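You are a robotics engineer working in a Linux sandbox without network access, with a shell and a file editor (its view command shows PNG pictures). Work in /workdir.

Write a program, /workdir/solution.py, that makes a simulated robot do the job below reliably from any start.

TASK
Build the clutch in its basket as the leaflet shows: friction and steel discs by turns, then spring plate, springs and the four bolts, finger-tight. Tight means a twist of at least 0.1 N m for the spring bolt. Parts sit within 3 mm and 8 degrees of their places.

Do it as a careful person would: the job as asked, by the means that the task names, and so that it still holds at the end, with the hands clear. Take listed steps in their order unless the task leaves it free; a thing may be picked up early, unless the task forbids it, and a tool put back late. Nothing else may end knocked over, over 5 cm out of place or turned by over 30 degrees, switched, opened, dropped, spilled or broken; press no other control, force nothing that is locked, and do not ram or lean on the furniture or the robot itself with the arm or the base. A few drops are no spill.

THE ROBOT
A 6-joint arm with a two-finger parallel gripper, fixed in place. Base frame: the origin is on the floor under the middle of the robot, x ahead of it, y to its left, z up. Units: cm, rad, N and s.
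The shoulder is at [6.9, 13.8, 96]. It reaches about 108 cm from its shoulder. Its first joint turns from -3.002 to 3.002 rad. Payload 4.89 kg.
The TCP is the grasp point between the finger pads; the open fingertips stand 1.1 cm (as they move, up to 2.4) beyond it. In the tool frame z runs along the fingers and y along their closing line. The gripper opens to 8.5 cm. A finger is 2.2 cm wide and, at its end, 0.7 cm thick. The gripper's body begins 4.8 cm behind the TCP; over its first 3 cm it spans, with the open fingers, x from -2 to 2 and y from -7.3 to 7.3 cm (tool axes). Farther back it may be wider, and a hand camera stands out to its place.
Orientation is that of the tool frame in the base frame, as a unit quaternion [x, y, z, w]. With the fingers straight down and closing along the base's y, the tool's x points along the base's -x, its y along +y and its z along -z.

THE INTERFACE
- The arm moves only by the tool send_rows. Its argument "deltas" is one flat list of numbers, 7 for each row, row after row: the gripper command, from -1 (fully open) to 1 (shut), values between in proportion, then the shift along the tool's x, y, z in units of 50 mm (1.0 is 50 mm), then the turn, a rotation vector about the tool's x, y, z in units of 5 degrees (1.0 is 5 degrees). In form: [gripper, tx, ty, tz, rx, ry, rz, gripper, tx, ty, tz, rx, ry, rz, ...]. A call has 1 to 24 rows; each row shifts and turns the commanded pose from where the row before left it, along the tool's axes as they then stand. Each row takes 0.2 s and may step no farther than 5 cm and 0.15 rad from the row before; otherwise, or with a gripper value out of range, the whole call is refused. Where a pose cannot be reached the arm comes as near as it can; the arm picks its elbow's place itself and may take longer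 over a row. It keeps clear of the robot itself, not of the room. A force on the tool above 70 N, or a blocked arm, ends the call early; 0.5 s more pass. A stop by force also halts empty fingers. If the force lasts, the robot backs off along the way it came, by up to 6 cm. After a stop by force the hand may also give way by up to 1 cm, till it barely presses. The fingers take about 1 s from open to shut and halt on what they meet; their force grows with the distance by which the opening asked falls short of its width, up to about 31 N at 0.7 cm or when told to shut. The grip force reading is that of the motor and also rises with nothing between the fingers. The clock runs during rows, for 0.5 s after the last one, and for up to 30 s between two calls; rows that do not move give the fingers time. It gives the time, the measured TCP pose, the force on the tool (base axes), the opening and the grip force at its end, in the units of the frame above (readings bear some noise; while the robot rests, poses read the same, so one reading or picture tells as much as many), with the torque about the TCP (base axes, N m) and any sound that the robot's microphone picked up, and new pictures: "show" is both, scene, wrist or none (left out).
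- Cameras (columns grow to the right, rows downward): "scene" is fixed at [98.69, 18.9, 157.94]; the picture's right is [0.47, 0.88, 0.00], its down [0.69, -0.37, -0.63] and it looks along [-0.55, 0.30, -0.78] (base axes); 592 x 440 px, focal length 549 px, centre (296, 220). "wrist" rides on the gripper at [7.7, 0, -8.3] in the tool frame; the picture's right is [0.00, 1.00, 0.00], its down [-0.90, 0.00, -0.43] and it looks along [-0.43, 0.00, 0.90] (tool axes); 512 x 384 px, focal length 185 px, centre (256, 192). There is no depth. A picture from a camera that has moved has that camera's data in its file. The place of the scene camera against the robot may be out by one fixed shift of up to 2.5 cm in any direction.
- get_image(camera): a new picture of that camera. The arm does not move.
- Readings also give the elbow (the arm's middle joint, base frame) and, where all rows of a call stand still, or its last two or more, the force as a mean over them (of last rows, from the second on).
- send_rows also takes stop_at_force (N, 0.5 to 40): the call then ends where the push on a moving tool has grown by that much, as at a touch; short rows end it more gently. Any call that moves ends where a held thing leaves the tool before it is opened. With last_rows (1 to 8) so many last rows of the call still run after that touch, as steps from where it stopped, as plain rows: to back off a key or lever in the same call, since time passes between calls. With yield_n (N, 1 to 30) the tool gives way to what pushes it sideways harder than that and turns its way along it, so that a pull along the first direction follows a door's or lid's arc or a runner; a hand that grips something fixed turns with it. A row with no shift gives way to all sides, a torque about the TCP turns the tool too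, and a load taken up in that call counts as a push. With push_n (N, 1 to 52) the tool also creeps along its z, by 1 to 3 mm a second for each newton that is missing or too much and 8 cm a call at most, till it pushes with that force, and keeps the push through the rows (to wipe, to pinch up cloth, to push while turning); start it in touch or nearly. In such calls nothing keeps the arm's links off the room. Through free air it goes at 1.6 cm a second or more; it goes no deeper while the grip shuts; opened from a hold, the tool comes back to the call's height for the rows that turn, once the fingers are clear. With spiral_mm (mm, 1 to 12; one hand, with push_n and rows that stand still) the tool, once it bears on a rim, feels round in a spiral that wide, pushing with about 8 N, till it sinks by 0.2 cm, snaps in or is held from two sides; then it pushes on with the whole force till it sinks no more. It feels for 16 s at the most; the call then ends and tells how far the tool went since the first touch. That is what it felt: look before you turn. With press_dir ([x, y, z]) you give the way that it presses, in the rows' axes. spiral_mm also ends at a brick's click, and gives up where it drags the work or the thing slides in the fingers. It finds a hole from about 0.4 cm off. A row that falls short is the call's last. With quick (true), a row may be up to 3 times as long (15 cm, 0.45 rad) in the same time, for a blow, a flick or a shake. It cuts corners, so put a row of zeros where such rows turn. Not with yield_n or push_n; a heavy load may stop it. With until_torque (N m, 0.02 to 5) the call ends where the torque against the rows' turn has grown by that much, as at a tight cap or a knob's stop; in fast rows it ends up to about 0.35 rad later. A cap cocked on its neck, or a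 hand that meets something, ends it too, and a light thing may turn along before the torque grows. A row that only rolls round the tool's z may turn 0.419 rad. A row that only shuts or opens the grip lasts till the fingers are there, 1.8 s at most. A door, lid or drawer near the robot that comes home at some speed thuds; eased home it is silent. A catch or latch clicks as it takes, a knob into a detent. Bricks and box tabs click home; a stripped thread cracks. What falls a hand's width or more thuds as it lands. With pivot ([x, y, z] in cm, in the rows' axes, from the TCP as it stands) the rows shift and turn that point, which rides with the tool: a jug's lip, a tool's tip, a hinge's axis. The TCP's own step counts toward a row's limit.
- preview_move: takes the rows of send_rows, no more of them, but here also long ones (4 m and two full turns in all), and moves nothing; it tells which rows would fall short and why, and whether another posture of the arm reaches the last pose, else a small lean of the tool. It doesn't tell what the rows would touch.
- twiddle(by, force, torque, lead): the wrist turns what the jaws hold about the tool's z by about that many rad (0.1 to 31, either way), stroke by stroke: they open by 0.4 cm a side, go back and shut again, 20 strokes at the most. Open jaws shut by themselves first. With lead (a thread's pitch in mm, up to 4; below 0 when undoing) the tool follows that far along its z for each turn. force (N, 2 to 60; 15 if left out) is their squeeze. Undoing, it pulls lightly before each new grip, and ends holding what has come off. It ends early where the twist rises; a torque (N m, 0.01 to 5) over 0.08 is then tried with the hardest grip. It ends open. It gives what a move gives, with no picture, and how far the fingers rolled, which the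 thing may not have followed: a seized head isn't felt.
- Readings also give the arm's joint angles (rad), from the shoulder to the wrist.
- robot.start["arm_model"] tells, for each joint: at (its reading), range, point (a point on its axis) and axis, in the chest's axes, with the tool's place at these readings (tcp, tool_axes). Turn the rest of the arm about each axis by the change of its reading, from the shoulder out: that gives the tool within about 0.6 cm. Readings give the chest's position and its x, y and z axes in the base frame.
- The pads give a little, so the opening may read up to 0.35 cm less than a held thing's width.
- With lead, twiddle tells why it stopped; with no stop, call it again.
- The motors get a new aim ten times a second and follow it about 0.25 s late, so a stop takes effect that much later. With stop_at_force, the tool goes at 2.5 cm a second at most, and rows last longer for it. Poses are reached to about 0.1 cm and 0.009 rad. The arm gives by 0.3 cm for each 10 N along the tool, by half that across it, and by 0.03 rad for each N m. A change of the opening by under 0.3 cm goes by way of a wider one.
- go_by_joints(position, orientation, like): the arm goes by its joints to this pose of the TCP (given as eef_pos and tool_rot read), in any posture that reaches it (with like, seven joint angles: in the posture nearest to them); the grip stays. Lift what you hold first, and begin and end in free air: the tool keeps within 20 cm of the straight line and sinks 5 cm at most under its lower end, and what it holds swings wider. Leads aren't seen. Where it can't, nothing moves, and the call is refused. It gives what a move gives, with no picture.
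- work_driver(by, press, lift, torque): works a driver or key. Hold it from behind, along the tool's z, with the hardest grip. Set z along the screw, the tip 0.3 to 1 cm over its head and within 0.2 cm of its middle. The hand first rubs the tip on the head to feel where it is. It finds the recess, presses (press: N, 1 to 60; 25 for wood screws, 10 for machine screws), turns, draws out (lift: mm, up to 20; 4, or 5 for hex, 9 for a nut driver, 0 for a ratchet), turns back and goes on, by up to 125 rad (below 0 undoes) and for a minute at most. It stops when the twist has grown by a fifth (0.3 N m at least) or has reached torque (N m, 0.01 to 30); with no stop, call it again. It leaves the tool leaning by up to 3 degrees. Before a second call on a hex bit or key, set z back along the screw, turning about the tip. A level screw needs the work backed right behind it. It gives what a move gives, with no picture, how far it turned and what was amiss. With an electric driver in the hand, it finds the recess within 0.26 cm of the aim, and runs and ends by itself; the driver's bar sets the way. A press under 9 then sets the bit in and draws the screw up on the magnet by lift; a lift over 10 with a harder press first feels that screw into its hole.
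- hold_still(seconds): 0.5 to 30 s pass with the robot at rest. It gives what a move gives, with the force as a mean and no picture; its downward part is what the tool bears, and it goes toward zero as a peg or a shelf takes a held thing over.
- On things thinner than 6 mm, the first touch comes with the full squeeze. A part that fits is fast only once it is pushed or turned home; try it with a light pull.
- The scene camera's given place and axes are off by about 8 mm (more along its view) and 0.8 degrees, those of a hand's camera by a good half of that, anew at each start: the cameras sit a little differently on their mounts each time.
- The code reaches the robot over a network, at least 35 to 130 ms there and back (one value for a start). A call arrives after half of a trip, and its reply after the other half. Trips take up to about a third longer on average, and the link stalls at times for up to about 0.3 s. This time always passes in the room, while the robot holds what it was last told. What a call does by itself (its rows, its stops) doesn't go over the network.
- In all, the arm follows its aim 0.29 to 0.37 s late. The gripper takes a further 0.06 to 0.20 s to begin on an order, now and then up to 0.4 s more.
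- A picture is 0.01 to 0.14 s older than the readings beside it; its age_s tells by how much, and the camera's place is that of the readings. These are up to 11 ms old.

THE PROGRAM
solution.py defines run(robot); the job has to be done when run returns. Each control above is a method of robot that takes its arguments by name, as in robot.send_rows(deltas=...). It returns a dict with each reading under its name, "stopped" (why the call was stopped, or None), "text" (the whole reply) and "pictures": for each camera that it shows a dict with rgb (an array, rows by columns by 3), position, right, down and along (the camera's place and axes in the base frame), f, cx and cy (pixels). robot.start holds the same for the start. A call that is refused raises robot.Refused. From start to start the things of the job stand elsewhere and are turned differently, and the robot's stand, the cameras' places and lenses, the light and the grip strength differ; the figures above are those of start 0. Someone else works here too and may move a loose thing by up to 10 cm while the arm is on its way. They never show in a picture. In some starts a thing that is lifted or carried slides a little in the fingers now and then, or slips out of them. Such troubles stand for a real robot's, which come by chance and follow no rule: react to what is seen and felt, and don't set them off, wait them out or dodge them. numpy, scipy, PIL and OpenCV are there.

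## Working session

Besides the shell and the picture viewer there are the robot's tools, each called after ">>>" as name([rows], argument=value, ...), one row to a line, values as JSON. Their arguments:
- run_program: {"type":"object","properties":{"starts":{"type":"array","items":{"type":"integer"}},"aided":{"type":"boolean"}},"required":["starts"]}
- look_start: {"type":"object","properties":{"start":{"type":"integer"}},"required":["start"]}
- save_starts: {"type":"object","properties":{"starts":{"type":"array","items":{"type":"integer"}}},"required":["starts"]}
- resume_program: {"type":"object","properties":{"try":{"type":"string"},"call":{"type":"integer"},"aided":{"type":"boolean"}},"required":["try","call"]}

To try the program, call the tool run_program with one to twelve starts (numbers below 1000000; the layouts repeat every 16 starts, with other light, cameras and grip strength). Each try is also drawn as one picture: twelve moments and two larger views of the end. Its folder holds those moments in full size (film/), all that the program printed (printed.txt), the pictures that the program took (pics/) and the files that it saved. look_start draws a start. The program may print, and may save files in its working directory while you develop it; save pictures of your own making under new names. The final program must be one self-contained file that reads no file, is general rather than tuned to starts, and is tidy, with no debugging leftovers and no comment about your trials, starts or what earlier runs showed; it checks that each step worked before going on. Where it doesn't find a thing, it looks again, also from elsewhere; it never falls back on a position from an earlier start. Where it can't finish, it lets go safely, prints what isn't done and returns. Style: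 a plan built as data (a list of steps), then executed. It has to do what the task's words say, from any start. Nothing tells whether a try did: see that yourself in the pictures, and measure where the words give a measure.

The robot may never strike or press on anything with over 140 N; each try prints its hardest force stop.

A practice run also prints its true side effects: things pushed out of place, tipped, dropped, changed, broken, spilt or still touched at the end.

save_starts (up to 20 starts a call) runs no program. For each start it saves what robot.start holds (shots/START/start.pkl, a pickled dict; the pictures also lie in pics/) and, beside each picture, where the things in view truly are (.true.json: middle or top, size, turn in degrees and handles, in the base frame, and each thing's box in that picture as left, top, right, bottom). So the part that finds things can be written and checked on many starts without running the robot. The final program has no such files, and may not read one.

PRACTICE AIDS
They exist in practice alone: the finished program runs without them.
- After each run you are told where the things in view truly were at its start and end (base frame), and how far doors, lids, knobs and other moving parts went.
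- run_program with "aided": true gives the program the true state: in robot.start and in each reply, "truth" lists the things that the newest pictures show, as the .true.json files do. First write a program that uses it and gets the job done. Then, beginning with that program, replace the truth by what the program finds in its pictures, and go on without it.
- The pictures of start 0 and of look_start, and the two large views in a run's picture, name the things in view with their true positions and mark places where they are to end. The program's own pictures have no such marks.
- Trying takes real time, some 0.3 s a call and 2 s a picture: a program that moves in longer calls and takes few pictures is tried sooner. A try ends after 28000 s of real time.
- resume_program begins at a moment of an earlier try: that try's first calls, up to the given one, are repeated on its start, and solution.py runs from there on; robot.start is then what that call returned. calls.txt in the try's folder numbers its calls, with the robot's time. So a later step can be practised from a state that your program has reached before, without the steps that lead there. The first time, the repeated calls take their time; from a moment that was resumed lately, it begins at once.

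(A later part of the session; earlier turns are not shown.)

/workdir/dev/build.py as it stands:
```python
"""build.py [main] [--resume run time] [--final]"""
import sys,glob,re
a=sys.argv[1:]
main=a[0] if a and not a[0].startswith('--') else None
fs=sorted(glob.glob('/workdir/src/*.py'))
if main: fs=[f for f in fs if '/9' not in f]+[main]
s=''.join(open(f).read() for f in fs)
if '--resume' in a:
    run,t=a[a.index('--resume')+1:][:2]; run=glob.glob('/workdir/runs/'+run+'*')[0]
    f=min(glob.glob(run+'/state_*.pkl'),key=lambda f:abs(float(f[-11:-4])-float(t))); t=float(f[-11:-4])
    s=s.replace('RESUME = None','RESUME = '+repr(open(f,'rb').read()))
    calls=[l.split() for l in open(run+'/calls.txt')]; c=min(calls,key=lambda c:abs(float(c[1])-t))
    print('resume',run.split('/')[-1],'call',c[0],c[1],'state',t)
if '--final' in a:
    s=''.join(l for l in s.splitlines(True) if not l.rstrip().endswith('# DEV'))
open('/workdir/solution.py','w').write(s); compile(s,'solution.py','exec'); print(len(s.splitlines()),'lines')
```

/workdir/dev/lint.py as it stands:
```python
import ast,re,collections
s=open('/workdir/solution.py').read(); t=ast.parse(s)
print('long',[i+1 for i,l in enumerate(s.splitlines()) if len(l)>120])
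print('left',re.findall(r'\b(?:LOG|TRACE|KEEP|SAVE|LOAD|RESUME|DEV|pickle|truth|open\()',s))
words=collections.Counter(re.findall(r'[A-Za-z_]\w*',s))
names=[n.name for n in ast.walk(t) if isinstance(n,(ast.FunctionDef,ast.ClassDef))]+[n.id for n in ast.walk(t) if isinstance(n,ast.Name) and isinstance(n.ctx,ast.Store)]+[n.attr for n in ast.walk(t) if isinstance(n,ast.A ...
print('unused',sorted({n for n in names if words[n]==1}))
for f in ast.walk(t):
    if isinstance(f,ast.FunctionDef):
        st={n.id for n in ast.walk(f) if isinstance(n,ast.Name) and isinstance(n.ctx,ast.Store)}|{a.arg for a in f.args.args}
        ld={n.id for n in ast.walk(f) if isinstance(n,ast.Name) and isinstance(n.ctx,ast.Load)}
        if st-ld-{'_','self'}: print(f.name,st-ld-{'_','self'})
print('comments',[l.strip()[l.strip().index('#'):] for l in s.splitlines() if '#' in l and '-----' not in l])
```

View /workdir/m0.png

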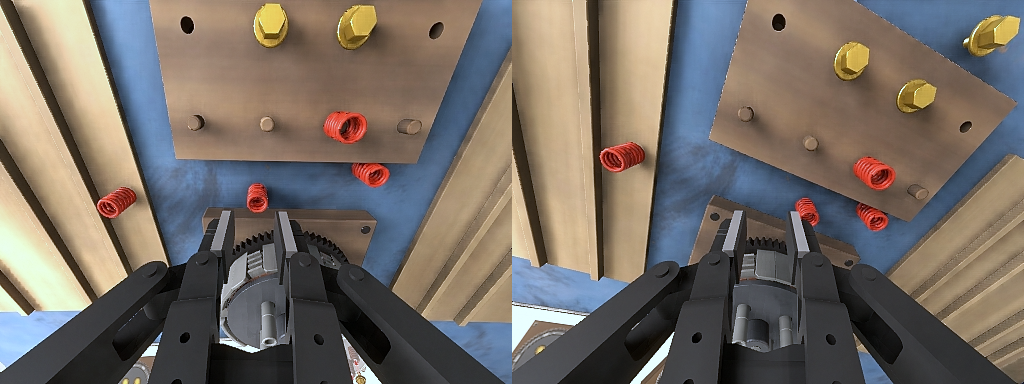

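```bash
cd /workdir && python3 dev/build.py --final && python3 dev/lint.py; cp solution.py dev/final_046.py; diff dev/final_040.py solution.py; grep -nE "DEV|LOG|TRACE|KEEP|SAVE|RESUME|open\(|pickle|truth" solution.py; awk 'length>120' solution.py | wc -l
```

```text
2104 lines
long []
left []
unused ['__call__', '__matmul__']
comments ["# Solids of revolution about each part's z axis: (inner radius, outer radius, bottom, top).", '# tool poses at which a grip has failed', '# Where the hand camera looks first: x, y, height, yaw and lean in the frame between the discs.', '# How a small part may be put down: its tilt, and the cost of bringing it upright from there.', "# Where the hand camera looks when parts are sought again: x, y and yaw in the scene's frame.", '# whether things may lie elsewhere than the scene says', '# ---- getting about and looking', '# ---- choosing what to take', '# A disc may lie hidden under the plate.', "# Small parts that are in each other's way are nudged apart by the fingers.", '# ---- taking, carrying and letting go', '# heights on a bolt: its top, and the fingertips in the firmest grip', '# N m', "# Each step: what it is called, its action and the action's arguments."]
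281c281
<         """Where the wrist's housings are for a tool pose."""
---
>         """Points along the axes of the wrist's three housings for a tool pose."""
284c284,285
<         return centre + np.array([0 * side, inward, inward - self.offset * side])
---
>         return centre + np.array([-3 * pose.axis, *[k * inward for k in (0, 0.5, 1, 1.3)],
>                                   *[inward - k * self.offset * side for k in (0.5, 1, 1.25)]])
327,329c328,330
<         fingers = finger_points(round(width, 1))
<         centres = np.vstack([pose(fingers), pose(balls[:, :3]), self.reach.wrist_points(pose)])
<         return centres, np.r_[np.zeros(len(fingers)), balls[:, 3], [7.0] * 3]
---
>         fingers, wrist = finger_points(round(width, 1)), self.reach.wrist_points(pose)
>         centres = np.vstack([pose(fingers), pose(balls[:, :3]), wrist])
>         return centres, np.r_[np.zeros(len(fingers)), balls[:, 3], np.full(len(wrist), 5.2)]
384c385,387
<         """Pushes along the fingers with a steady force while running through the poses."""
---
>         """Pushes straight down with a steady force while running through the poses."""
>         if self.aim.axis[2] > -0.99:
>             options["press_dir"] = (-UP @ self.aim.R).tolist()
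1113,1114c1116,1117
<     def fence(self):
<         """Walls that keep the hand over the work, clear of the leaflet behind it and of what stands beside it."""
---
>     def limits(self):
>         """How far to the left and to the right of the basket the hand may go."""
1115a1119,1123
>         return left - 2, right + 20
> 
>     def fence(self):
>         """Walls that keep the hand over the work, clear of the leaflet behind it and of the rack beside it."""
>         left, right = self.limits()
1117,1119c1125,1131
<         return [Solid(back, 30, 32, 0, 8, box=True),
<                 Solid(self.frame @ Pose([left - 27, 10, 0]), 20, 40, -20, 100, box=True),
<                 Solid(self.frame @ Pose([right + 40, 10, 0]), 20, 40, -20, 100, box=True)]
---
>         return [Solid(back, 40, 32, 0, 8, box=True),
>                 *[Solid(self.frame @ Pose([x, 10, 0]), 20, 40, -20, 100, box=True) for x in (left - 20, right + 20)]]
> 
>     def inward(self, centres, radii):
>         """The shift that brings spheres back between the limits."""
>         x, (left, right) = self.frame.inv()(centres)[:, 0], self.limits()
>         return self.frame.R[:, 0] * (max(0.0, left - (x - radii).min()) + min(0.0, right - (x + radii).max()))
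1635,1636c1647,1648
<         """Goes to a pose, crossing the bench with everything above the tallest part."""
<         arm, hanging = self.arm, tip_reach(0)
---
>         """Goes to a pose, crossing the bench above the tallest part and turning the hand where it has room."""
>         arm, hanging, detour = self.arm, tip_reach(0), np.zeros(3)
1638a1651
>             detour = max(detour, self.scene.inward(points, radii), key=norm)
1643,1644c1656,1660
<         height = max([self.scene.z + SAFE_HEIGHT] + [part.top() + 1.3 for part in self.scene.loose])
<         arm.go(*arm.route(goal, height + hanging), **options)
---
>         height = hanging + max([self.scene.z + SAFE_HEIGHT] + [part.top() + 1.3 for part in self.scene.loose])
>         if norm(detour) > 0.6:
>             for pose in (arm.aim, goal):
>                 arm.go(*arm.route(arm.within_reach(pose.moved(detour).at_height(max(height, pose.p[2]))), height))
>         arm.go(*arm.route(goal, height), **options)
1652c1668
<         arm, solids = self.arm, self.scene.solids() + self.scene.fence()
---
>         arm, solids = self.arm, self.scene.solids() + self.scene.fence()[:1]
1654a1671
>             goal = arm.within_reach(goal.moved(self.scene.inward(*arm.body(goal, arm.opening))))
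1838a1856
>         self.stale |= norm((pose.p - goal.pose.p)[:2]) > 0.5
0
```

>>> run_program(starts=[138,139,140,141,142,143,144,145,146,147,148,149])

```text
start 138: the program ran to its end; ended at 1559 s after 475 calls; force stops 0; side effects: none; picture: runs/046_start138/film.png
truly, at the start (base frame, cm): friction disc middle [24.1, 54.2, 75.5], turned 0.0 degrees; toothed steel disc middle [62.6, 60.7, 75.5], turned 6.0 degrees; friction disc middle [9.7, 54.2, 75.5], turned 22.0 degrees; toothed steel disc middle [77.0, 60.3, 75.5], turned 20.0 degrees; friction disc middle [24.1, 68.6, 75.5], turned 44.0 degrees; toothed steel disc middle [63.0, 75.1, 75.5], turned 34.0 degrees; friction disc middle [9.7, 68.6, 75.5], turned 66.0 degrees; spring plate middle [71.1, 75.7, 76.6], turned 78.0 degrees; clutch spring middle [27.4, 54.1, 76.8], turned 21.0 degrees; clutch spring middle [39.4, 63.2, 75.2], turned -151.0 degrees; clutch spring middle [48.0, 64.3, 75.2], turned 87.0 degrees; clutch spring middle [53.9, 60.3, 74.8], turned 87.0 degrees; spring bolt middle [36.6, 46.6, 75.1], turned -14.0 degrees; spring bolt middle [40.7, 52.9, 75.8], turned 0.0 degrees; spring bolt middle [44.7, 48.0, 75.1], turned 164.0 degrees; spring bolt middle [56.3, 50.1, 75.1], turned -76.0 degrees
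truly, at the end (base frame, cm): friction disc middle [43.0, 73.0, 79.0], turned -60.0 degrees; spring plate middle [43.0, 73.0, 80.2], turned 89.0 degrees; clutch spring middle [41.3, 71.1, 80.9], turned 116.0 degrees; clutch spring middle [41.2, 74.9, 80.9], turned -100.0 degrees; clutch spring middle [45.0, 74.8, 80.9], turned 44.0 degrees; clutch spring middle [44.8, 71.1, 80.9], turned -141.0 degrees; spring bolt middle [44.9, 71.1, 82.2], turned -57.0 degrees; spring bolt middle [44.9, 74.8, 82.2], turned -9.0 degrees; spring bolt middle [41.2, 74.8, 82.2], turned 99.0 degrees; spring bolt middle [41.2, 71.1, 82.1], turned -81.0 degrees; clutch leaflet middle [32.2, 93.5, 87.3], turned 3.0 degrees; bolt holder middle [43.0, 55.4, 75.4], turned 0.0 degrees; disc board middle [70.0, 67.7, 74.7], turned -1.0 degrees; disc board middle [16.9, 61.4, 74.7], turned 0.0 degrees
spring 4: the spring is not where it was
The clutch is built.

start 139: the program ran to its end; ended at 1438 s after 403 calls; force stops 0; side effects: none; picture: runs/046_start139/film.png
truly, at the start (base frame, cm): friction disc middle [14.7, 56.5, 75.5], turned 3.0 degrees; toothed steel disc middle [51.8, 56.3, 75.5], turned 5.0 degrees; friction disc middle [0.3, 55.7, 75.5], turned 25.0 degrees; toothed steel disc middle [66.2, 55.7, 75.5], turned 18.0 degrees; friction disc middle [14.0, 70.9, 75.5], turned 47.0 degrees; toothed steel disc middle [52.3, 70.7, 75.5], turned 33.0 degrees; friction disc middle [-0.4, 70.1, 75.5], turned 69.0 degrees; spring plate middle [66.5, 65.0, 76.6], turned -137.0 degrees; clutch spring middle [27.0, 63.5, 75.2], turned -21.0 degrees; clutch spring middle [30.7, 57.9, 77.1], turned 0.0 degrees; clutch spring middle [33.6, 62.7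, 75.2], turned -16.0 degrees; clutch spring middle [49.2, 57.1, 76.6], turned 29.0 degrees; spring bolt middle [26.1, 52.9, 75.8], turned 0.0 degrees; spring bolt middle [30.7, 52.9, 75.8], turned 0.0 degrees; spring bolt middle [35.3, 52.9, 75.8], turned 0.0 degrees; spring bolt middle [41.3, 46.7, 75.1], turned 139.0 degrees
truly, at the end (base frame, cm): friction disc middle [33.0, 73.0, 79.0], turned -60.0 degrees; friction disc middle [33.0, 72.9, 78.5], turned 60.0 degrees; spring plate middle [33.0, 73.0, 80.2], turned -90.0 degrees; clutch spring middle [31.2, 74.8, 80.9], turned 21.0 degrees; clutch spring middle [31.2, 71.1, 80.9], turned -43.0 degrees; clutch spring middle [34.9, 74.8, 80.9], turned -56.0 degrees; clutch spring middle [34.9, 71.2, 80.9], turned 81.0 degrees; spring bolt middle [31.2, 71.2, 82.1], turned -36.0 degrees; spring bolt middle [31.2, 74.8, 82.2], turned -8.0 degrees; spring bolt middle [34.8, 74.8, 82.2], turned -6.0 degrees; spring bolt middle [34.8, 71.2, 82.2], turned 149.0 degrees; clutch leaflet middle [42.6, 96.2, 87.3], turned -9.0 degrees; bolt holder middle [33.4, 55.6, 75.4], turned 0.0 degrees; disc board middle [59.3, 63.2, 74.7], turned -2.0 degrees; disc board middle [7.1, 63.3, 74.7], turned 3.0 degrees
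The clutch is built.

start 140: the program ran to its end; ended at 1521 s after 426 calls; force stops 0; side effects: none; picture: runs/046_start140/film.png
truly, at the start (base frame, cm): friction disc middle [23.8, 56.0, 75.5], turned 4.0 degrees; toothed steel disc middle [61.3, 57.8, 75.5], turned 7.0 degrees; friction disc middle [9.5, 55.0, 75.5], turned 26.0 degrees; toothed steel disc middle [75.7, 57.8, 75.5], turned 21.0 degrees; friction disc middle [22.9, 70.3, 75.5], turned 48.0 degrees; toothed steel disc middle [61.3, 72.2, 75.5], turned 35.0 degrees; friction disc middle [8.5, 69.4, 75.5], turned 70.0 degrees; spring plate middle [65.2, 75.8, 76.6], turned 62.0 degrees; clutch spring middle [29.6, 53.1, 75.8], turned -48.0 degrees; clutch spring middle [40.9, 62.9, 75.2], turned 85.0 degrees; clutch spring middle [45.3, 57.9, 77.1], turned 0.0 degrees; clutch spring middle [55.7, 54.8, 75.8], turned -156.0 degrees; spring bolt middle [43.8, 46.7, 75.1], turned 0.0 degrees; spring bolt middle [38.6, 48.5, 75.1], turned -83.0 degrees; spring bolt middle [49.3, 46.9, 75.1], turned -152.0 degrees; spring bolt middle [58.8, 47.6, 75.1], turned -87.0 degrees
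truly, at the end (base frame, cm): friction disc middle [43.0, 73.0, 79.0], turned -180.0 degrees; spring plate middle [43.0, 73.0, 80.2], turned 90.0 degrees; clutch spring middle [45.0, 71.1, 80.9], turned 2.0 degrees; clutch spring middle [44.9, 74.8, 80.9], turned 44.0 degrees; clutch spring middle [41.2, 74.7, 80.9], turned 33.0 degrees; clutch spring middle [41.2, 71.2, 80.9], turned 153.0 degrees; spring bolt middle [41.2, 74.8, 82.2], turned 1.0 degrees; spring bolt middle [44.9, 74.8, 82.2], turned -89.0 degrees; spring bolt middle [41.2, 71.1, 82.1], turned 176.0 degrees; spring bolt middle [44.9, 71.1, 82.2], turned -91.0 degrees; bolt holder middle [43.0, 55.5, 75.4], turned 0.0 degrees; clutch leaflet middle [39.5, 97.8, 87.3], turned -2.0 degrees; disc board middle [68.5, 65.0, 74.7], turned 0.0 degrees; disc board middle [16.2, 62.7, 74.7], turned 4.0 degrees
The clutch is built.

start 141: the program ran to its end; ended at 1333 s after 356 calls; force stops 0; side effects: none; picture: runs/046_start141/film.png
truly, at the start (base frame, cm): friction disc middle [19.1, 56.7, 75.5], turned 2.0 degrees; toothed steel disc middle [56.1, 59.2, 75.5], turned 7.0 degrees; friction disc middle [4.7, 56.2, 75.5], turned 24.0 degrees; toothed steel disc middle [70.5, 59.1, 75.5], turned 21.0 degrees; friction disc middle [18.6, 71.1, 75.5], turned 46.0 degrees; toothed steel disc middle [56.2, 73.6, 75.5], turned 35.0 degrees; friction disc middle [4.2, 70.6, 75.5], turned 68.0 degrees; spring plate middle [68.4, 79.6, 76.4], turned -94.0 degrees; clutch spring middle [28.8, 62.7, 75.2], turned -114.0 degrees; clutch spring middle [35.7, 57.9, 77.1], turned 0.0 degrees; clutch spring middle [37.4, 63.7, 75.2], turned -22.0 degrees; clutch spring middle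 [50.5, 64.7, 75.8], turned 68.0 degrees; spring bolt middle [29.7, 48.5, 75.1], turned -5.0 degrees; spring bolt middle [35.7, 52.9, 75.8], turned 0.0 degrees; spring bolt middle [40.3, 52.9, 75.8], turned 0.0 degrees; spring bolt middle [49.4, 48.2, 75.1], turned 172.0 degrees
truly, at the end (base frame, cm): friction disc middle [38.0, 73.0, 79.0], turned -60.0 degrees; friction disc middle [38.0, 72.9, 78.5], turned 60.0 degrees; spring plate middle [38.1, 73.0, 80.2], turned -90.0 degrees; clutch spring middle [36.2, 74.8, 80.9], turned -67.0 degrees; clutch spring middle [39.9, 71.2, 80.9], turned 52.0 degrees; clutch spring middle [39.9, 74.8, 80.9], turned -72.0 degrees; clutch spring middle [36.1, 71.1, 80.9], turned 14.0 degrees; spring bolt middle [36.2, 71.2, 82.1], turned -34.0 degrees; spring bolt middle [36.2, 74.8, 82.2], turned -11.0 degrees; spring bolt middle [39.8, 74.8, 82.2], turned -6.0 degrees; spring bolt middle [39.8, 71.2, 82.2], turned 172.0 degrees; clutch leaflet middle [38.3, 95.9, 87.3], turned -6.0 degrees; bolt holder middle [38.1, 55.5, 75.4], turned 0.0 degrees; disc board middle [63.4, 66.3, 74.7], turned 0.0 degrees; disc board middle [11.7, 63.6, 74.7], turned 2.0 degrees
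The clutch is built.

start 142: the program ran to its end; ended at 1513 s after 412 calls; force stops 0; side effects: none; picture: runs/046_start142/film.png
truly, at the start (base frame, cm): friction disc middle [12.7, 52.8, 75.5], turned -3.0 degrees; toothed steel disc middle [52.4, 55.6, 75.5], turned 7.0 degrees; friction disc middle [-1.7, 53.4, 75.5], turned 19.0 degrees; toothed steel disc middle [66.8, 55.6, 75.5], turned 21.0 degrees; friction disc middle [13.3, 67.1, 75.5], turned 41.0 degrees; toothed steel disc middle [52.3, 70.0, 75.5], turned 35.0 degrees; friction disc middle [-1.0, 67.8, 75.5], turned 63.0 degrees; spring plate middle [60.0, 67.8, 76.6], turned -26.0 degrees; clutch spring middle [23.4, 58.0, 74.8], turned -107.0 degrees; clutch spring middle [29.7, 55.1, 77.1], turned 6.0 degrees; clutch spring middle [37.6, 57.0, 75.2], turned 2.0 degrees; clutch spring middle [43.6, 51.6, 74.8], turned 91.0 degrees; spring bolt middle [26.1, 47.9, 75.8], turned 0.0 degrees; spring bolt middle [24.6, 41.4, 75.1], turned 140.0 degrees; spring bolt middle [32.4, 42.8, 75.1], turned 90.0 degrees; spring bolt middle [46.9, 44.2, 75.1], turned -37.0 degrees
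truly, at the end (base frame, cm): friction disc middle [33.1, 68.0, 79.0], turned -60.0 degrees; friction disc middle [33.0, 68.0, 77.5], turned 120.0 degrees; spring plate middle [33.0, 68.0, 80.2], turned 0.0 degrees; clutch spring middle [31.1, 66.1, 80.9], turned -174.0 degrees; clutch spring middle [31.2, 69.8, 80.9], turned 50.0 degrees; clutch spring middle [34.9, 69.9, 80.9], turned -39.0 degrees; clutch spring middle [34.9, 66.1, 80.9], turned 170.0 degrees; spring bolt middle [34.9, 69.8, 82.2], turned -2.0 degrees; spring bolt middle [34.9, 66.1, 82.2], turned 149.0 degrees; spring bolt middle [31.2, 69.8, 82.2], turned 90.0 degrees; spring bolt middle [31.2, 66.1, 82.1], turned -60.0 degrees; clutch leaflet middle [37.5, 91.8, 87.3], turned 5.0 degrees; bolt holder middle [33.0, 50.5, 75.4], turned 0.0 degrees; disc board middle [5.8, 60.3, 74.7], turned -3.0 degrees; disc board middle [59.6, 62.8, 74.7], turned 0.0 degrees
The clutch is built.

start 143: the program ran to its end; ended at 1383 s after 401 calls; force stops 0; side effects: none; picture: runs/046_start143/film.png
truly, at the start (base frame, cm): friction disc middle [22.7, 49.1, 75.5], turned 1.0 degrees; toothed steel disc middle [62.6, 47.2, 75.5], turned 8.0 degrees; friction disc middle [8.3, 48.8, 75.5], turned 23.0 degrees; toothed steel disc middle [77.0, 47.5, 75.5], turned 22.0 degrees; friction disc middle [22.4, 63.5, 75.5], turned 45.0 degrees; toothed steel disc middle [62.3, 61.6, 75.5], turned 36.0 degrees; friction disc middle [8.0, 63.2, 75.5], turned 67.0 degrees; spring plate middle [79.6, 58.6, 76.4], turned 148.0 degrees; clutch spring middle [38.6, 52.5, 74.8], turned 1.0 degrees; clutch spring middle [40.7, 47.9, 77.1], turned 0.0 degrees; clutch spring middle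 [47.5, 52.6, 75.2], turned -150.0 degrees; clutch spring middle [52.9, 53.2, 75.2], turned -153.0 degrees; spring bolt middle [36.1, 42.9, 75.8], turned 0.0 degrees; spring bolt middle [40.7, 42.9, 75.8], turned 0.0 degrees; spring bolt middle [34.9, 37.9, 75.1], turned -111.0 degrees; spring bolt middle [49.9, 42.9, 75.8], turned 0.0 degrees
truly, at the end (base frame, cm): friction disc middle [43.0, 63.0, 79.0], turned -60.0 degrees; spring plate middle [43.1, 63.0, 80.2], turned 180.0 degrees; clutch spring middle [44.9, 61.2, 80.9], turned -111.0 degrees; clutch spring middle [41.2, 61.2, 80.9], turned -21.0 degrees; clutch spring middle [44.9, 64.8, 80.9], turned 171.0 degrees; clutch spring middle [41.2, 64.9, 80.9], turned -110.0 degrees; spring bolt middle [41.2, 61.1, 82.1], turned -40.0 degrees; spring bolt middle [44.9, 64.8, 82.2], turned -9.0 degrees; spring bolt middle [44.9, 61.1, 82.2], turned -104.0 degrees; spring bolt middle [41.2, 64.8, 82.2], turned -1.0 degrees; clutch leaflet middle [53.1, 85.8, 87.3], turned 3.0 degrees; bolt holder middle [43.0, 45.5, 75.4], turned 0.0 degrees; disc board middle [69.7, 54.5, 74.7], turned 1.0 degrees; disc board middle [15.4, 56.2, 74.7], turned 1.0 degrees
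spring 4: the spring is not where it was
The clutch is built.

start 144: the program ran to its end; ended at 1516 s after 436 calls; force stops 0; side effects: none; picture: runs/046_start144/film.png
truly, at the start (base frame, cm): friction disc middle [24.8, 49.2, 75.5], turned 0.0 degrees; toothed steel disc middle [62.5, 47.8, 75.5], turned 10.0 degrees; friction disc middle [10.4, 49.1, 75.5], turned 22.0 degrees; toothed steel disc middle [76.8, 48.6, 75.5], turned 24.0 degrees; friction disc middle [24.7, 63.6, 75.5], turned 44.0 degrees; toothed steel disc middle [61.6, 62.1, 75.5], turned 38.0 degrees; friction disc middle [10.3, 63.5, 75.5], turned 66.0 degrees; spring plate middle [72.2, 65.7, 76.4], turned -76.0 degrees; clutch spring middle [28.8, 47.8, 76.9], turned 132.0 degrees; clutch spring middle [43.6, 52.1, 75.2], turned -164.0 degrees; clutch spring middle [45.3, 47.9, 77.1], turned 0.0 degrees; clutch spring middle [47.1, 52.1, 75.2], turned 164.0 degrees; spring bolt middle [36.1, 42.9, 75.8], turned 0.0 degrees; spring bolt middle [33.0, 38.6, 75.1], turned 26.0 degrees; spring bolt middle [45.3, 42.9, 75.8], turned 0.0 degrees; spring bolt middle [49.9, 42.9, 75.8], turned 0.0 degrees
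truly, at the end (base frame, cm): friction disc middle [42.9, 63.0, 79.0], turned 180.0 degrees; friction disc middle [43.0, 63.0, 78.5], turned -60.0 degrees; friction disc middle [43.0, 63.0, 77.5], turned 120.0 degrees; friction disc middle [43.0, 63.0, 78.0], turned -120.0 degrees; spring plate middle [43.0, 63.0, 80.2], turned -91.0 degrees; clutch spring middle [41.2, 64.7, 80.9], turned 171.0 degrees; clutch spring middle [44.8, 61.1, 80.9], turned -121.0 degrees; clutch spring middle [44.9, 64.8, 80.9], turned -42.0 degrees; clutch spring middle [41.2, 61.2, 80.9], turned 140.0 degrees; spring bolt middle [41.2, 61.1, 82.1], turned -175.0 degrees; spring bolt middle [44.9, 61.1, 82.2], turned 30.0 degrees; spring bolt middle [44.9, 64.8, 82.2], turned 5.0 degrees; spring bolt middle [41.2, 64.8, 82.2], turned 6.0 degrees; clutch leaflet middle [49.1, 87.7, 87.3], turned -11.0 degrees; bolt holder middle [43.1, 45.5, 75.4], turned 0.0 degrees; disc board middle [69.2, 55.4, 74.7], turned 3.0 degrees
steel disc (layer 6): the arm was stopped: stopped in row 3: the held thing left the tool; the commanded pose is now the measured one
The clutch is built.

start 145: the program ran to its end; ended at 1475 s after 453 calls; force stops 0; side effects: none; picture: runs/046_start145/film.png
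truly, at the start (base frame, cm): friction disc middle [44.8, 33.9, 75.5], turned -45.0 degrees; toothed steel disc middle [71.9, 4.9, 75.5], turned -36.0 degrees; friction disc middle [34.6, 44.1, 75.5], turned -23.0 degrees; toothed steel disc middle [82.5, -4.9, 75.5], turned -22.0 degrees; friction disc middle [55.0, 44.0, 75.5], turned -1.0 degrees; toothed steel disc middle [81.6, 15.5, 75.5], turned -8.0 degrees; friction disc middle [44.9, 54.2, 75.5], turned 21.0 degrees; spring plate middle [83.8, 6.6, 76.6], turned 97.0 degrees; clutch spring middle [58.3, 32.2, 75.2], turned -13.0 degrees; clutch spring middle [63.1, 25.1, 75.2], turned -11.0 degrees; clutch spring middle [65.8, 22.9, 75.2], turned 50.0 degrees; clutch spring middle [70.9, 23.4, 77.2], turned -115.0 degrees; spring bolt middle [47.5, 18.8, 75.1], turned 122.0 degrees; spring bolt middle [55.6, 19.2, 75.8], turned -45.0 degrees; spring bolt middle [54.3, 12.2, 75.1], turned 4.0 degrees; spring bolt middle [58.5, 10.0, 75.1], turned 175.0 degrees
truly, at the end (base frame, cm): friction disc middle [71.4, 31.8, 79.0], turned -105.0 degrees; spring plate middle [71.4, 31.8, 80.2], turned 45.0 degrees; clutch spring middle [71.3, 29.3, 80.9], turned 53.0 degrees; clutch spring middle [68.8, 31.9, 80.9], turned -54.0 degrees; clutch spring middle [71.3, 34.4, 80.9], turned 112.0 degrees; clutch spring middle [74.0, 31.7, 80.9], turned 166.0 degrees; spring bolt middle [68.8, 31.8, 82.1], turned 101.0 degrees; spring bolt middle [74.0, 31.8, 82.2], turned -77.0 degrees; spring bolt middle [71.4, 29.2, 82.2], turned 78.0 degrees; spring bolt middle [71.4, 34.4, 82.2], turned 165.0 degrees; clutch leaflet middle [90.8, 46.5, 87.3], turned -44.0 degrees; bolt holder middle [59.0, 19.4, 75.4],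 turned -45.0 degrees; disc board middle [82.0, 5.3, 74.7], turned -43.0 degrees; disc board middle [44.8, 44.1, 74.7], turned -45.0 degrees
The clutch is built.

start 146: the program ran to its end; ended at 1470 s after 429 calls; force stops 0; side effects: none; picture: runs/046_start146/film.png
truly, at the start (base frame, cm): friction disc middle [56.1, 35.6, 75.5], turned -45.0 degrees; toothed steel disc middle [81.6, 8.7, 75.5], turned -37.0 degrees; friction disc middle [45.9, 45.7, 75.5], turned -23.0 degrees; toothed steel disc middle [91.9, -1.4, 75.5], turned -23.0 degrees; friction disc middle [66.2, 45.8, 75.5], turned -1.0 degrees; toothed steel disc middle [91.7, 19.0, 75.5], turned -10.0 degrees; friction disc middle [56.0, 55.9, 75.5], turned 21.0 degrees; spring plate middle [97.5, 17.5, 76.5], turned -44.0 degrees; clutch spring middle [66.6, 31.5, 75.2], turned 122.0 degrees; clutch spring middle [72.8, 27.2, 77.2], turned 87.0 degrees; clutch spring middle [71.4, 22.8, 75.2], turned -119.0 degrees; clutch spring middle [76.4, 15.2, 75.2], turned 138.0 degrees; spring bolt middle [59.4, 22.5, 75.8], turned -45.0 degrees; spring bolt middle [57.3, 15.3, 75.1], turned -90.0 degrees; spring bolt middle [63.6, 11.4, 75.1], turned 67.0 degrees; spring bolt middle [67.5, 7.3, 75.1], turned -37.0 degrees
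truly, at the end (base frame, cm): friction disc middle [78.6, 31.8, 79.0], turned -105.0 degrees; friction disc middle [78.4, 31.8, 78.5], turned 15.0 degrees; spring plate middle [78.4, 31.8, 80.2], turned -45.0 degrees; clutch spring middle [75.9, 31.8, 80.9], turned 102.0 degrees; clutch spring middle [81.0, 31.8, 80.9], turned 47.0 degrees; clutch spring middle [78.6, 34.3, 80.9], turned -90.0 degrees; clutch spring middle [78.6, 29.2, 80.9], turned -92.0 degrees; spring bolt middle [81.1, 31.8, 82.2], turned -46.0 degrees; spring bolt middle [78.5, 29.2, 82.2], turned -34.0 degrees; spring bolt middle [78.5, 34.4, 82.2], turned 32.0 degrees; spring bolt middle [75.9, 31.8, 82.1], turned -77.0 degrees; clutch leaflet middle [96.9, 44.8, 87.3], turned -42.0 degrees; bolt holder middle [66.2, 19.4, 75.4], turned -45.0 degrees; disc board middle [91.8, 8.8, 74.7], turned -44.0 degrees; disc board middle [56.0, 45.8, 74.7], turned -45.0 degrees
The clutch is built.

start 147: the program ran to its end; ended at 1373 s after 388 calls; force stops 0; side effects: none; picture: runs/046_start147/film.png
truly, at the start (base frame, cm): friction disc middle [49.0, 36.5, 75.5], turned -48.0 degrees; toothed steel disc middle [77.0, 11.4, 75.5], turned -37.0 degrees; friction disc middle [39.2, 47.2, 75.5], turned -26.0 degrees; toothed steel disc middle [87.1, 1.6, 75.5], turned -31.0 degrees; friction disc middle [59.6, 46.2, 75.5], turned -4.0 degrees; toothed steel disc middle [86.9, 21.8, 75.5], turned -9.0 degrees; friction disc middle [49.9, 56.9, 75.5], turned 18.0 degrees; spring plate middle [96.1, 3.4, 76.3], turned 170.0 degrees; clutch spring middle [59.4, 29.6, 77.1], turned -45.0 degrees; clutch spring middle [63.9, 31.6, 75.2], turned 167.0 degrees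; clutch spring middle [67.1, 21.3, 77.1], turned 47.0 degrees; clutch spring middle [75.7, 14.5, 76.8], turned 37.0 degrees; spring bolt middle [55.9, 26.0, 75.8], turned -45.0 degrees; spring bolt middle [59.1, 22.8, 75.8], turned -45.0 degrees; spring bolt middle [62.4, 19.5, 75.8], turned -45.0 degrees; spring bolt middle [70.5, 3.2, 75.1], turned -64.0 degrees
truly, at the end (base frame, cm): friction disc middle [75.0, 35.3, 79.0], turned -105.0 degrees; spring plate middle [74.9, 35.3, 80.2], turned -135.0 degrees; clutch spring middle [72.3, 35.3, 80.9], turned -91.0 degrees; clutch spring middle [77.6, 35.3, 80.9], turned 130.0 degrees; clutch spring middle [74.9, 37.9, 80.9], turned 22.0 degrees; clutch spring middle [74.9, 32.8, 80.9], turned 53.0 degrees; spring bolt middle [72.4, 35.4, 82.1], turned 93.0 degrees; spring bolt middle [77.6, 35.4, 82.2], turned -41.0 degrees; spring bolt middle [75.0, 38.0, 82.2], turned -64.0 degrees; spring bolt middle [75.0, 32.8, 82.2], turned -102.0 degrees; clutch leaflet middle [94.8, 47.3, 87.3], turned -32.0 degrees; bolt holder middle [62.6, 22.9, 75.4], turned -45.0 degrees; disc board middle [87.1, 11.6, 74.7], turned -44.0 degrees; disc board middle [49.4, 46.7, 74.7], turned -48.0 degrees
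steel disc (layer 6): the spring plate is not held as it should be
steel disc (layer 6): the spring plate is not held as it should be
The clutch is built.

start 148: the program ran to its end; ended at 1621 s after 461 calls; force stops 0; side effects: none; picture: runs/046_start148/film.png
truly, at the start (base frame, cm): friction disc middle [23.7, 56.0, 75.5], turned 3.0 degrees; toothed steel disc middle [61.4, 56.7, 75.5], turned 6.0 degrees; friction disc middle [9.4, 55.2, 75.5], turned 25.0 degrees; toothed steel disc middle [75.8, 56.5, 75.5], turned 20.0 degrees; friction disc middle [22.9, 70.4, 75.5], turned 47.0 degrees; toothed steel disc middle [61.6, 71.1, 75.5], turned 34.0 degrees; friction disc middle [8.5, 69.6, 75.5], turned 69.0 degrees; spring plate middle [76.2, 78.2, 76.4], turned -156.0 degrees; clutch spring middle [35.5, 63.4, 74.8], turned 1.0 degrees; clutch spring middle [38.1, 64.2, 74.8], turned -180.0 degrees; clutch spring middle [48.7, 66.3, 77.2], turned -87.0 degrees; clutch spring middle [54.3, 65.4, 75.8], turned -49.0 degrees; spring bolt middle [35.9, 48.2, 75.1], turned -142.0 degrees; spring bolt middle [40.7, 54.1, 75.8], turned 1.0 degrees; spring bolt middle [45.3, 54.2, 75.8], turned 1.0 degrees; spring bolt middle [49.9, 54.3, 75.8], turned 1.0 degrees
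truly, at the end (base frame, cm): friction disc middle [43.0, 73.1, 79.0], turned -60.0 degrees; spring plate middle [43.0, 73.0, 80.2], turned -91.0 degrees; clutch spring middle [41.2, 71.1, 80.9], turned -38.0 degrees; clutch spring middle [44.9, 71.1, 80.9], turned 170.0 degrees; clutch spring middle [44.9, 74.9, 80.9], turned -160.0 degrees; clutch spring middle [41.2, 74.9, 80.9], turned -8.0 degrees; spring bolt middle [44.9, 71.1, 82.2], turned 159.0 degrees; spring bolt middle [41.2, 74.8, 82.2], turned 3.0 degrees; spring bolt middle [44.9, 74.8, 82.2], turned 6.0 degrees; spring bolt middle [41.2, 71.1, 82.1], turned -33.0 degrees; clutch leaflet middle [34.6, 97.2, 87.3], turned -1.0 degrees; bolt holder middle [43.1, 56.8, 75.4], turned 1.0 degrees; disc board middle [68.7, 63.8, 74.7], turned -1.0 degrees; disc board middle [16.1, 62.8, 74.7], turned 3.0 degrees
steel disc (layer 2): the arm was stopped: stopped in row 8: the held thing left the tool; the commanded pose is now the measured one
spring 3: the fingers met something above the spring
spring 3: the fingers met something above the spring
spring 3: the arm was stopped: stopped in row 21: the held thing left the tool; the commanded pose is now the measured one
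The clutch is built.

start 149: the program ran to its end; ended at 1452 s after 385 calls; force stops 0; side effects: none; picture: runs/046_start149/film.png
truly, at the start (base frame, cm): friction disc middle [23.8, 58.9, 75.5], turned -1.0 degrees; toothed steel disc middle [62.6, 58.2, 75.5], turned 7.0 degrees; friction disc middle [9.4, 59.1, 75.5], turned 21.0 degrees; toothed steel disc middle [76.9, 57.9, 75.5], turned 20.0 degrees; friction disc middle [24.0, 73.3, 75.5], turned 43.0 degrees; toothed steel disc middle [62.8, 72.7, 75.5], turned 29.0 degrees; friction disc middle [9.6, 73.5, 75.5], turned 65.0 degrees; spring plate middle [64.3, 63.0, 76.6], turned 17.0 degrees; clutch spring middle [26.9, 58.5, 76.6], turned -130.0 degrees; clutch spring middle [40.6, 60.4, 77.1], turned 7.0 degrees; clutch spring middle [47.5, 63.8, 77.1], turned -38.0 degrees; clutch spring middle [51.5, 60.6, 77.1], turned -39.0 degrees; spring bolt middle [37.3, 48.5, 75.1], turned -146.0 degrees; spring bolt middle [41.6, 52.6, 75.8], turned -44.0 degrees; spring bolt middle [43.7, 47.3, 75.1], turned -23.0 degrees; spring bolt middle [51.8, 49.3, 75.0], turned 140.0 degrees
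truly, at the end (base frame, cm): friction disc middle [43.0, 72.9, 79.0], turned -60.0 degrees; spring plate middle [43.0, 72.9, 80.2], turned 0.0 degrees; clutch spring middle [44.8, 71.1, 80.9], turned -51.0 degrees; clutch spring middle [41.2, 74.9, 80.9], turned 51.0 degrees; clutch spring middle [44.9, 74.8, 80.9], turned -87.0 degrees; clutch spring middle [41.3, 71.1, 80.9], turned -135.0 degrees; spring bolt middle [41.2, 74.8, 82.2], turned -151.0 degrees; spring bolt middle [44.9, 74.8, 82.2], turned -30.0 degrees; spring bolt middle [41.2, 71.1, 82.1], turned -68.0 degrees; spring bolt middle [44.9, 71.1, 82.2], turned 122.0 degrees; bolt holder middle [43.4, 58.3, 75.4], turned 8.0 degrees; clutch leaflet middle [29.8, 94.8, 87.3], turned 0.0 degrees; disc board middle [69.8, 65.2, 74.7], turned -1.0 degrees; disc board middle [16.7, 66.2, 74.7], turned -1.0 degrees
The clutch is built.
```

```bash
cd /workdir && cmp solution.py runs/046_start149/solution.py && cmp solution.py dev/final_046.py && echo tested-build && python3 - <<'E'
from PIL import Image, ImageDraw
import glob
W=Image.new('RGB',(4*440,3*440))
for i,s in enumerate(range(138,150)):
    f=sorted(glob.glob(f'runs/046_start{s}/pics/*_wrist.png'),key=lambda p:int(p.split('/')[-1].split('_')[0]))[-1]
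    im=Image.open(f).convert('RGB').crop((146,30,366,250)).resize((440,440),Image.LANCZOS); ImageDraw.Draw(im).text((5,5),str(s),fill=(255,255,0))
    W.paste(im,(440*(i%4),440*(i//4)))
W.save('m0.png')
E
```

```text
tested-build
```

View /workdir/m0.png

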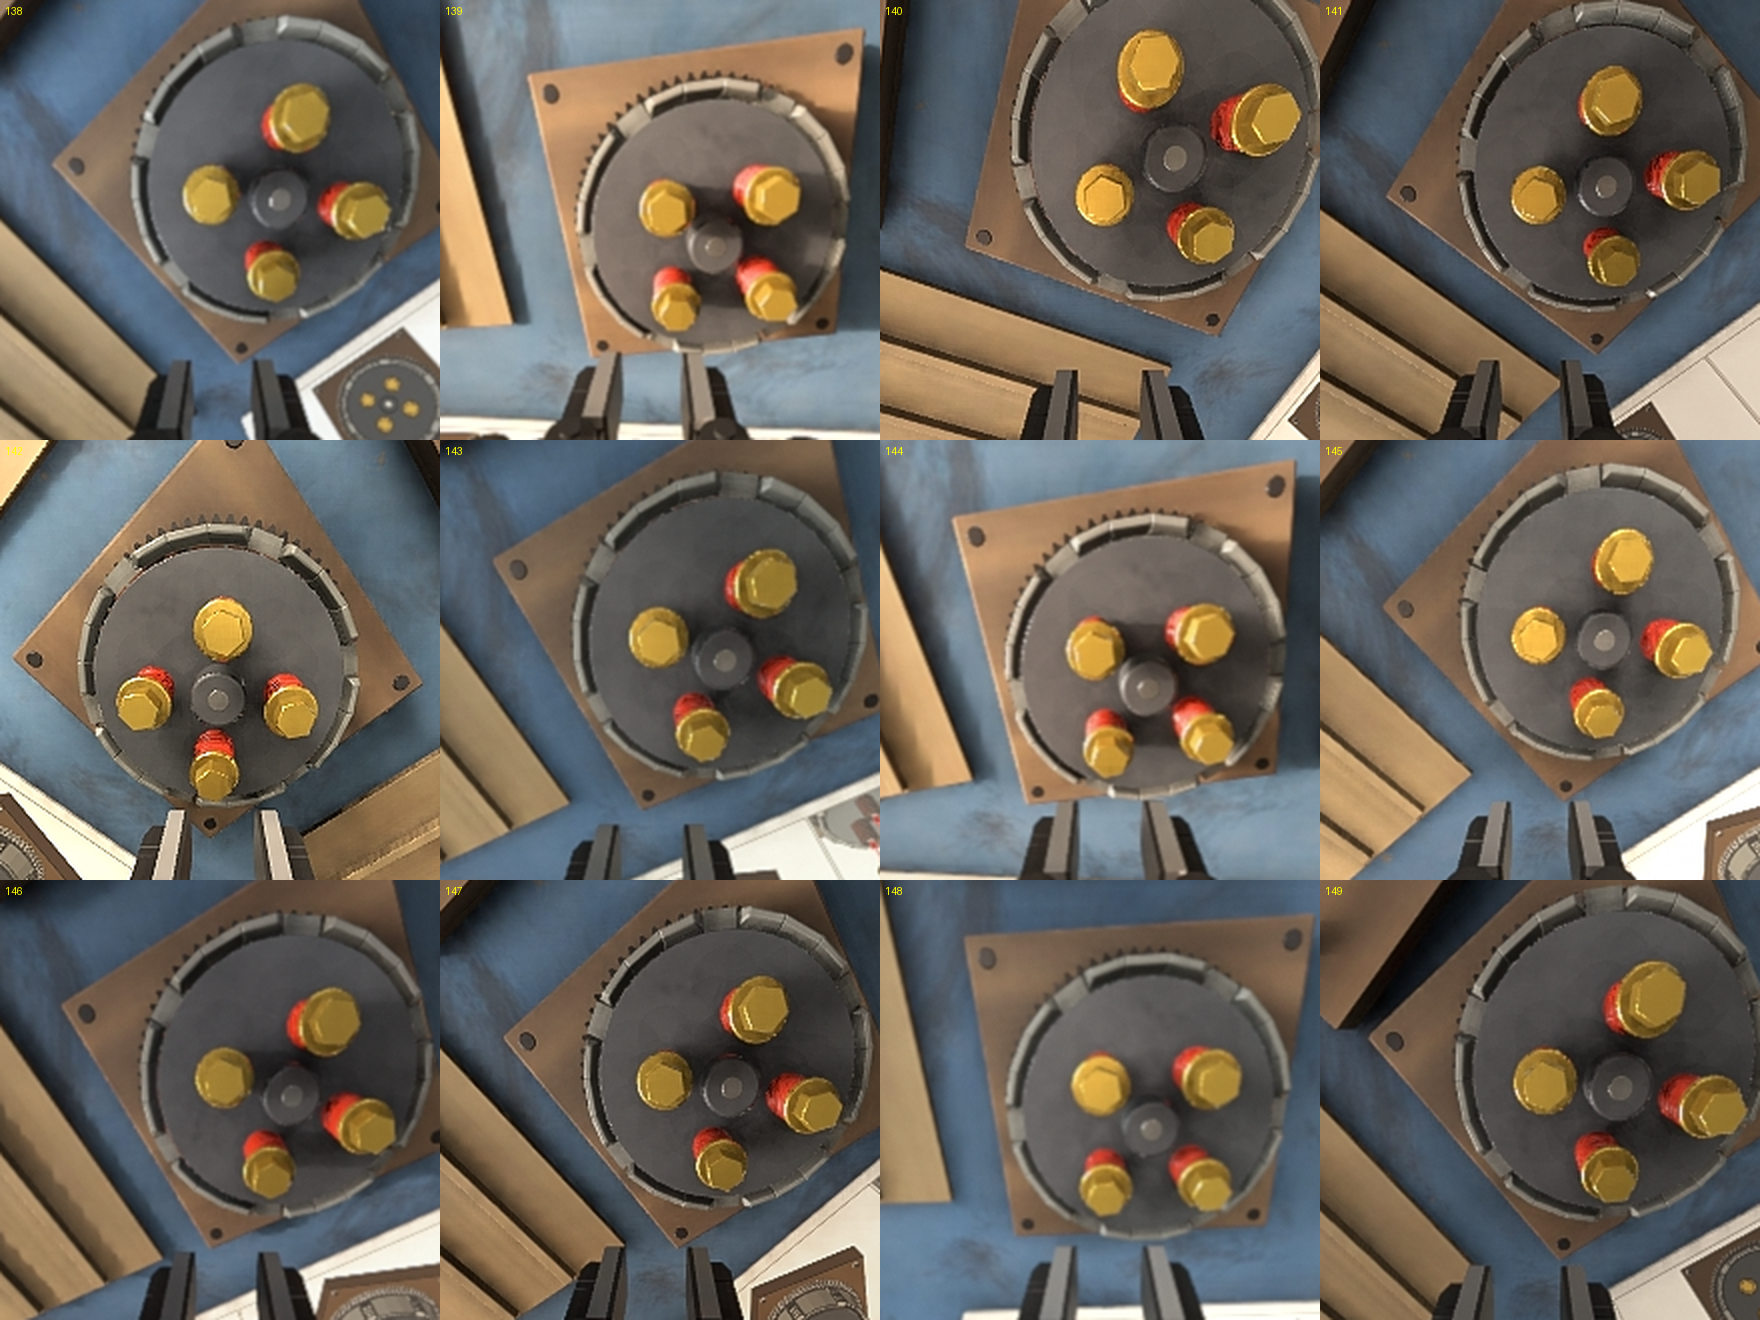

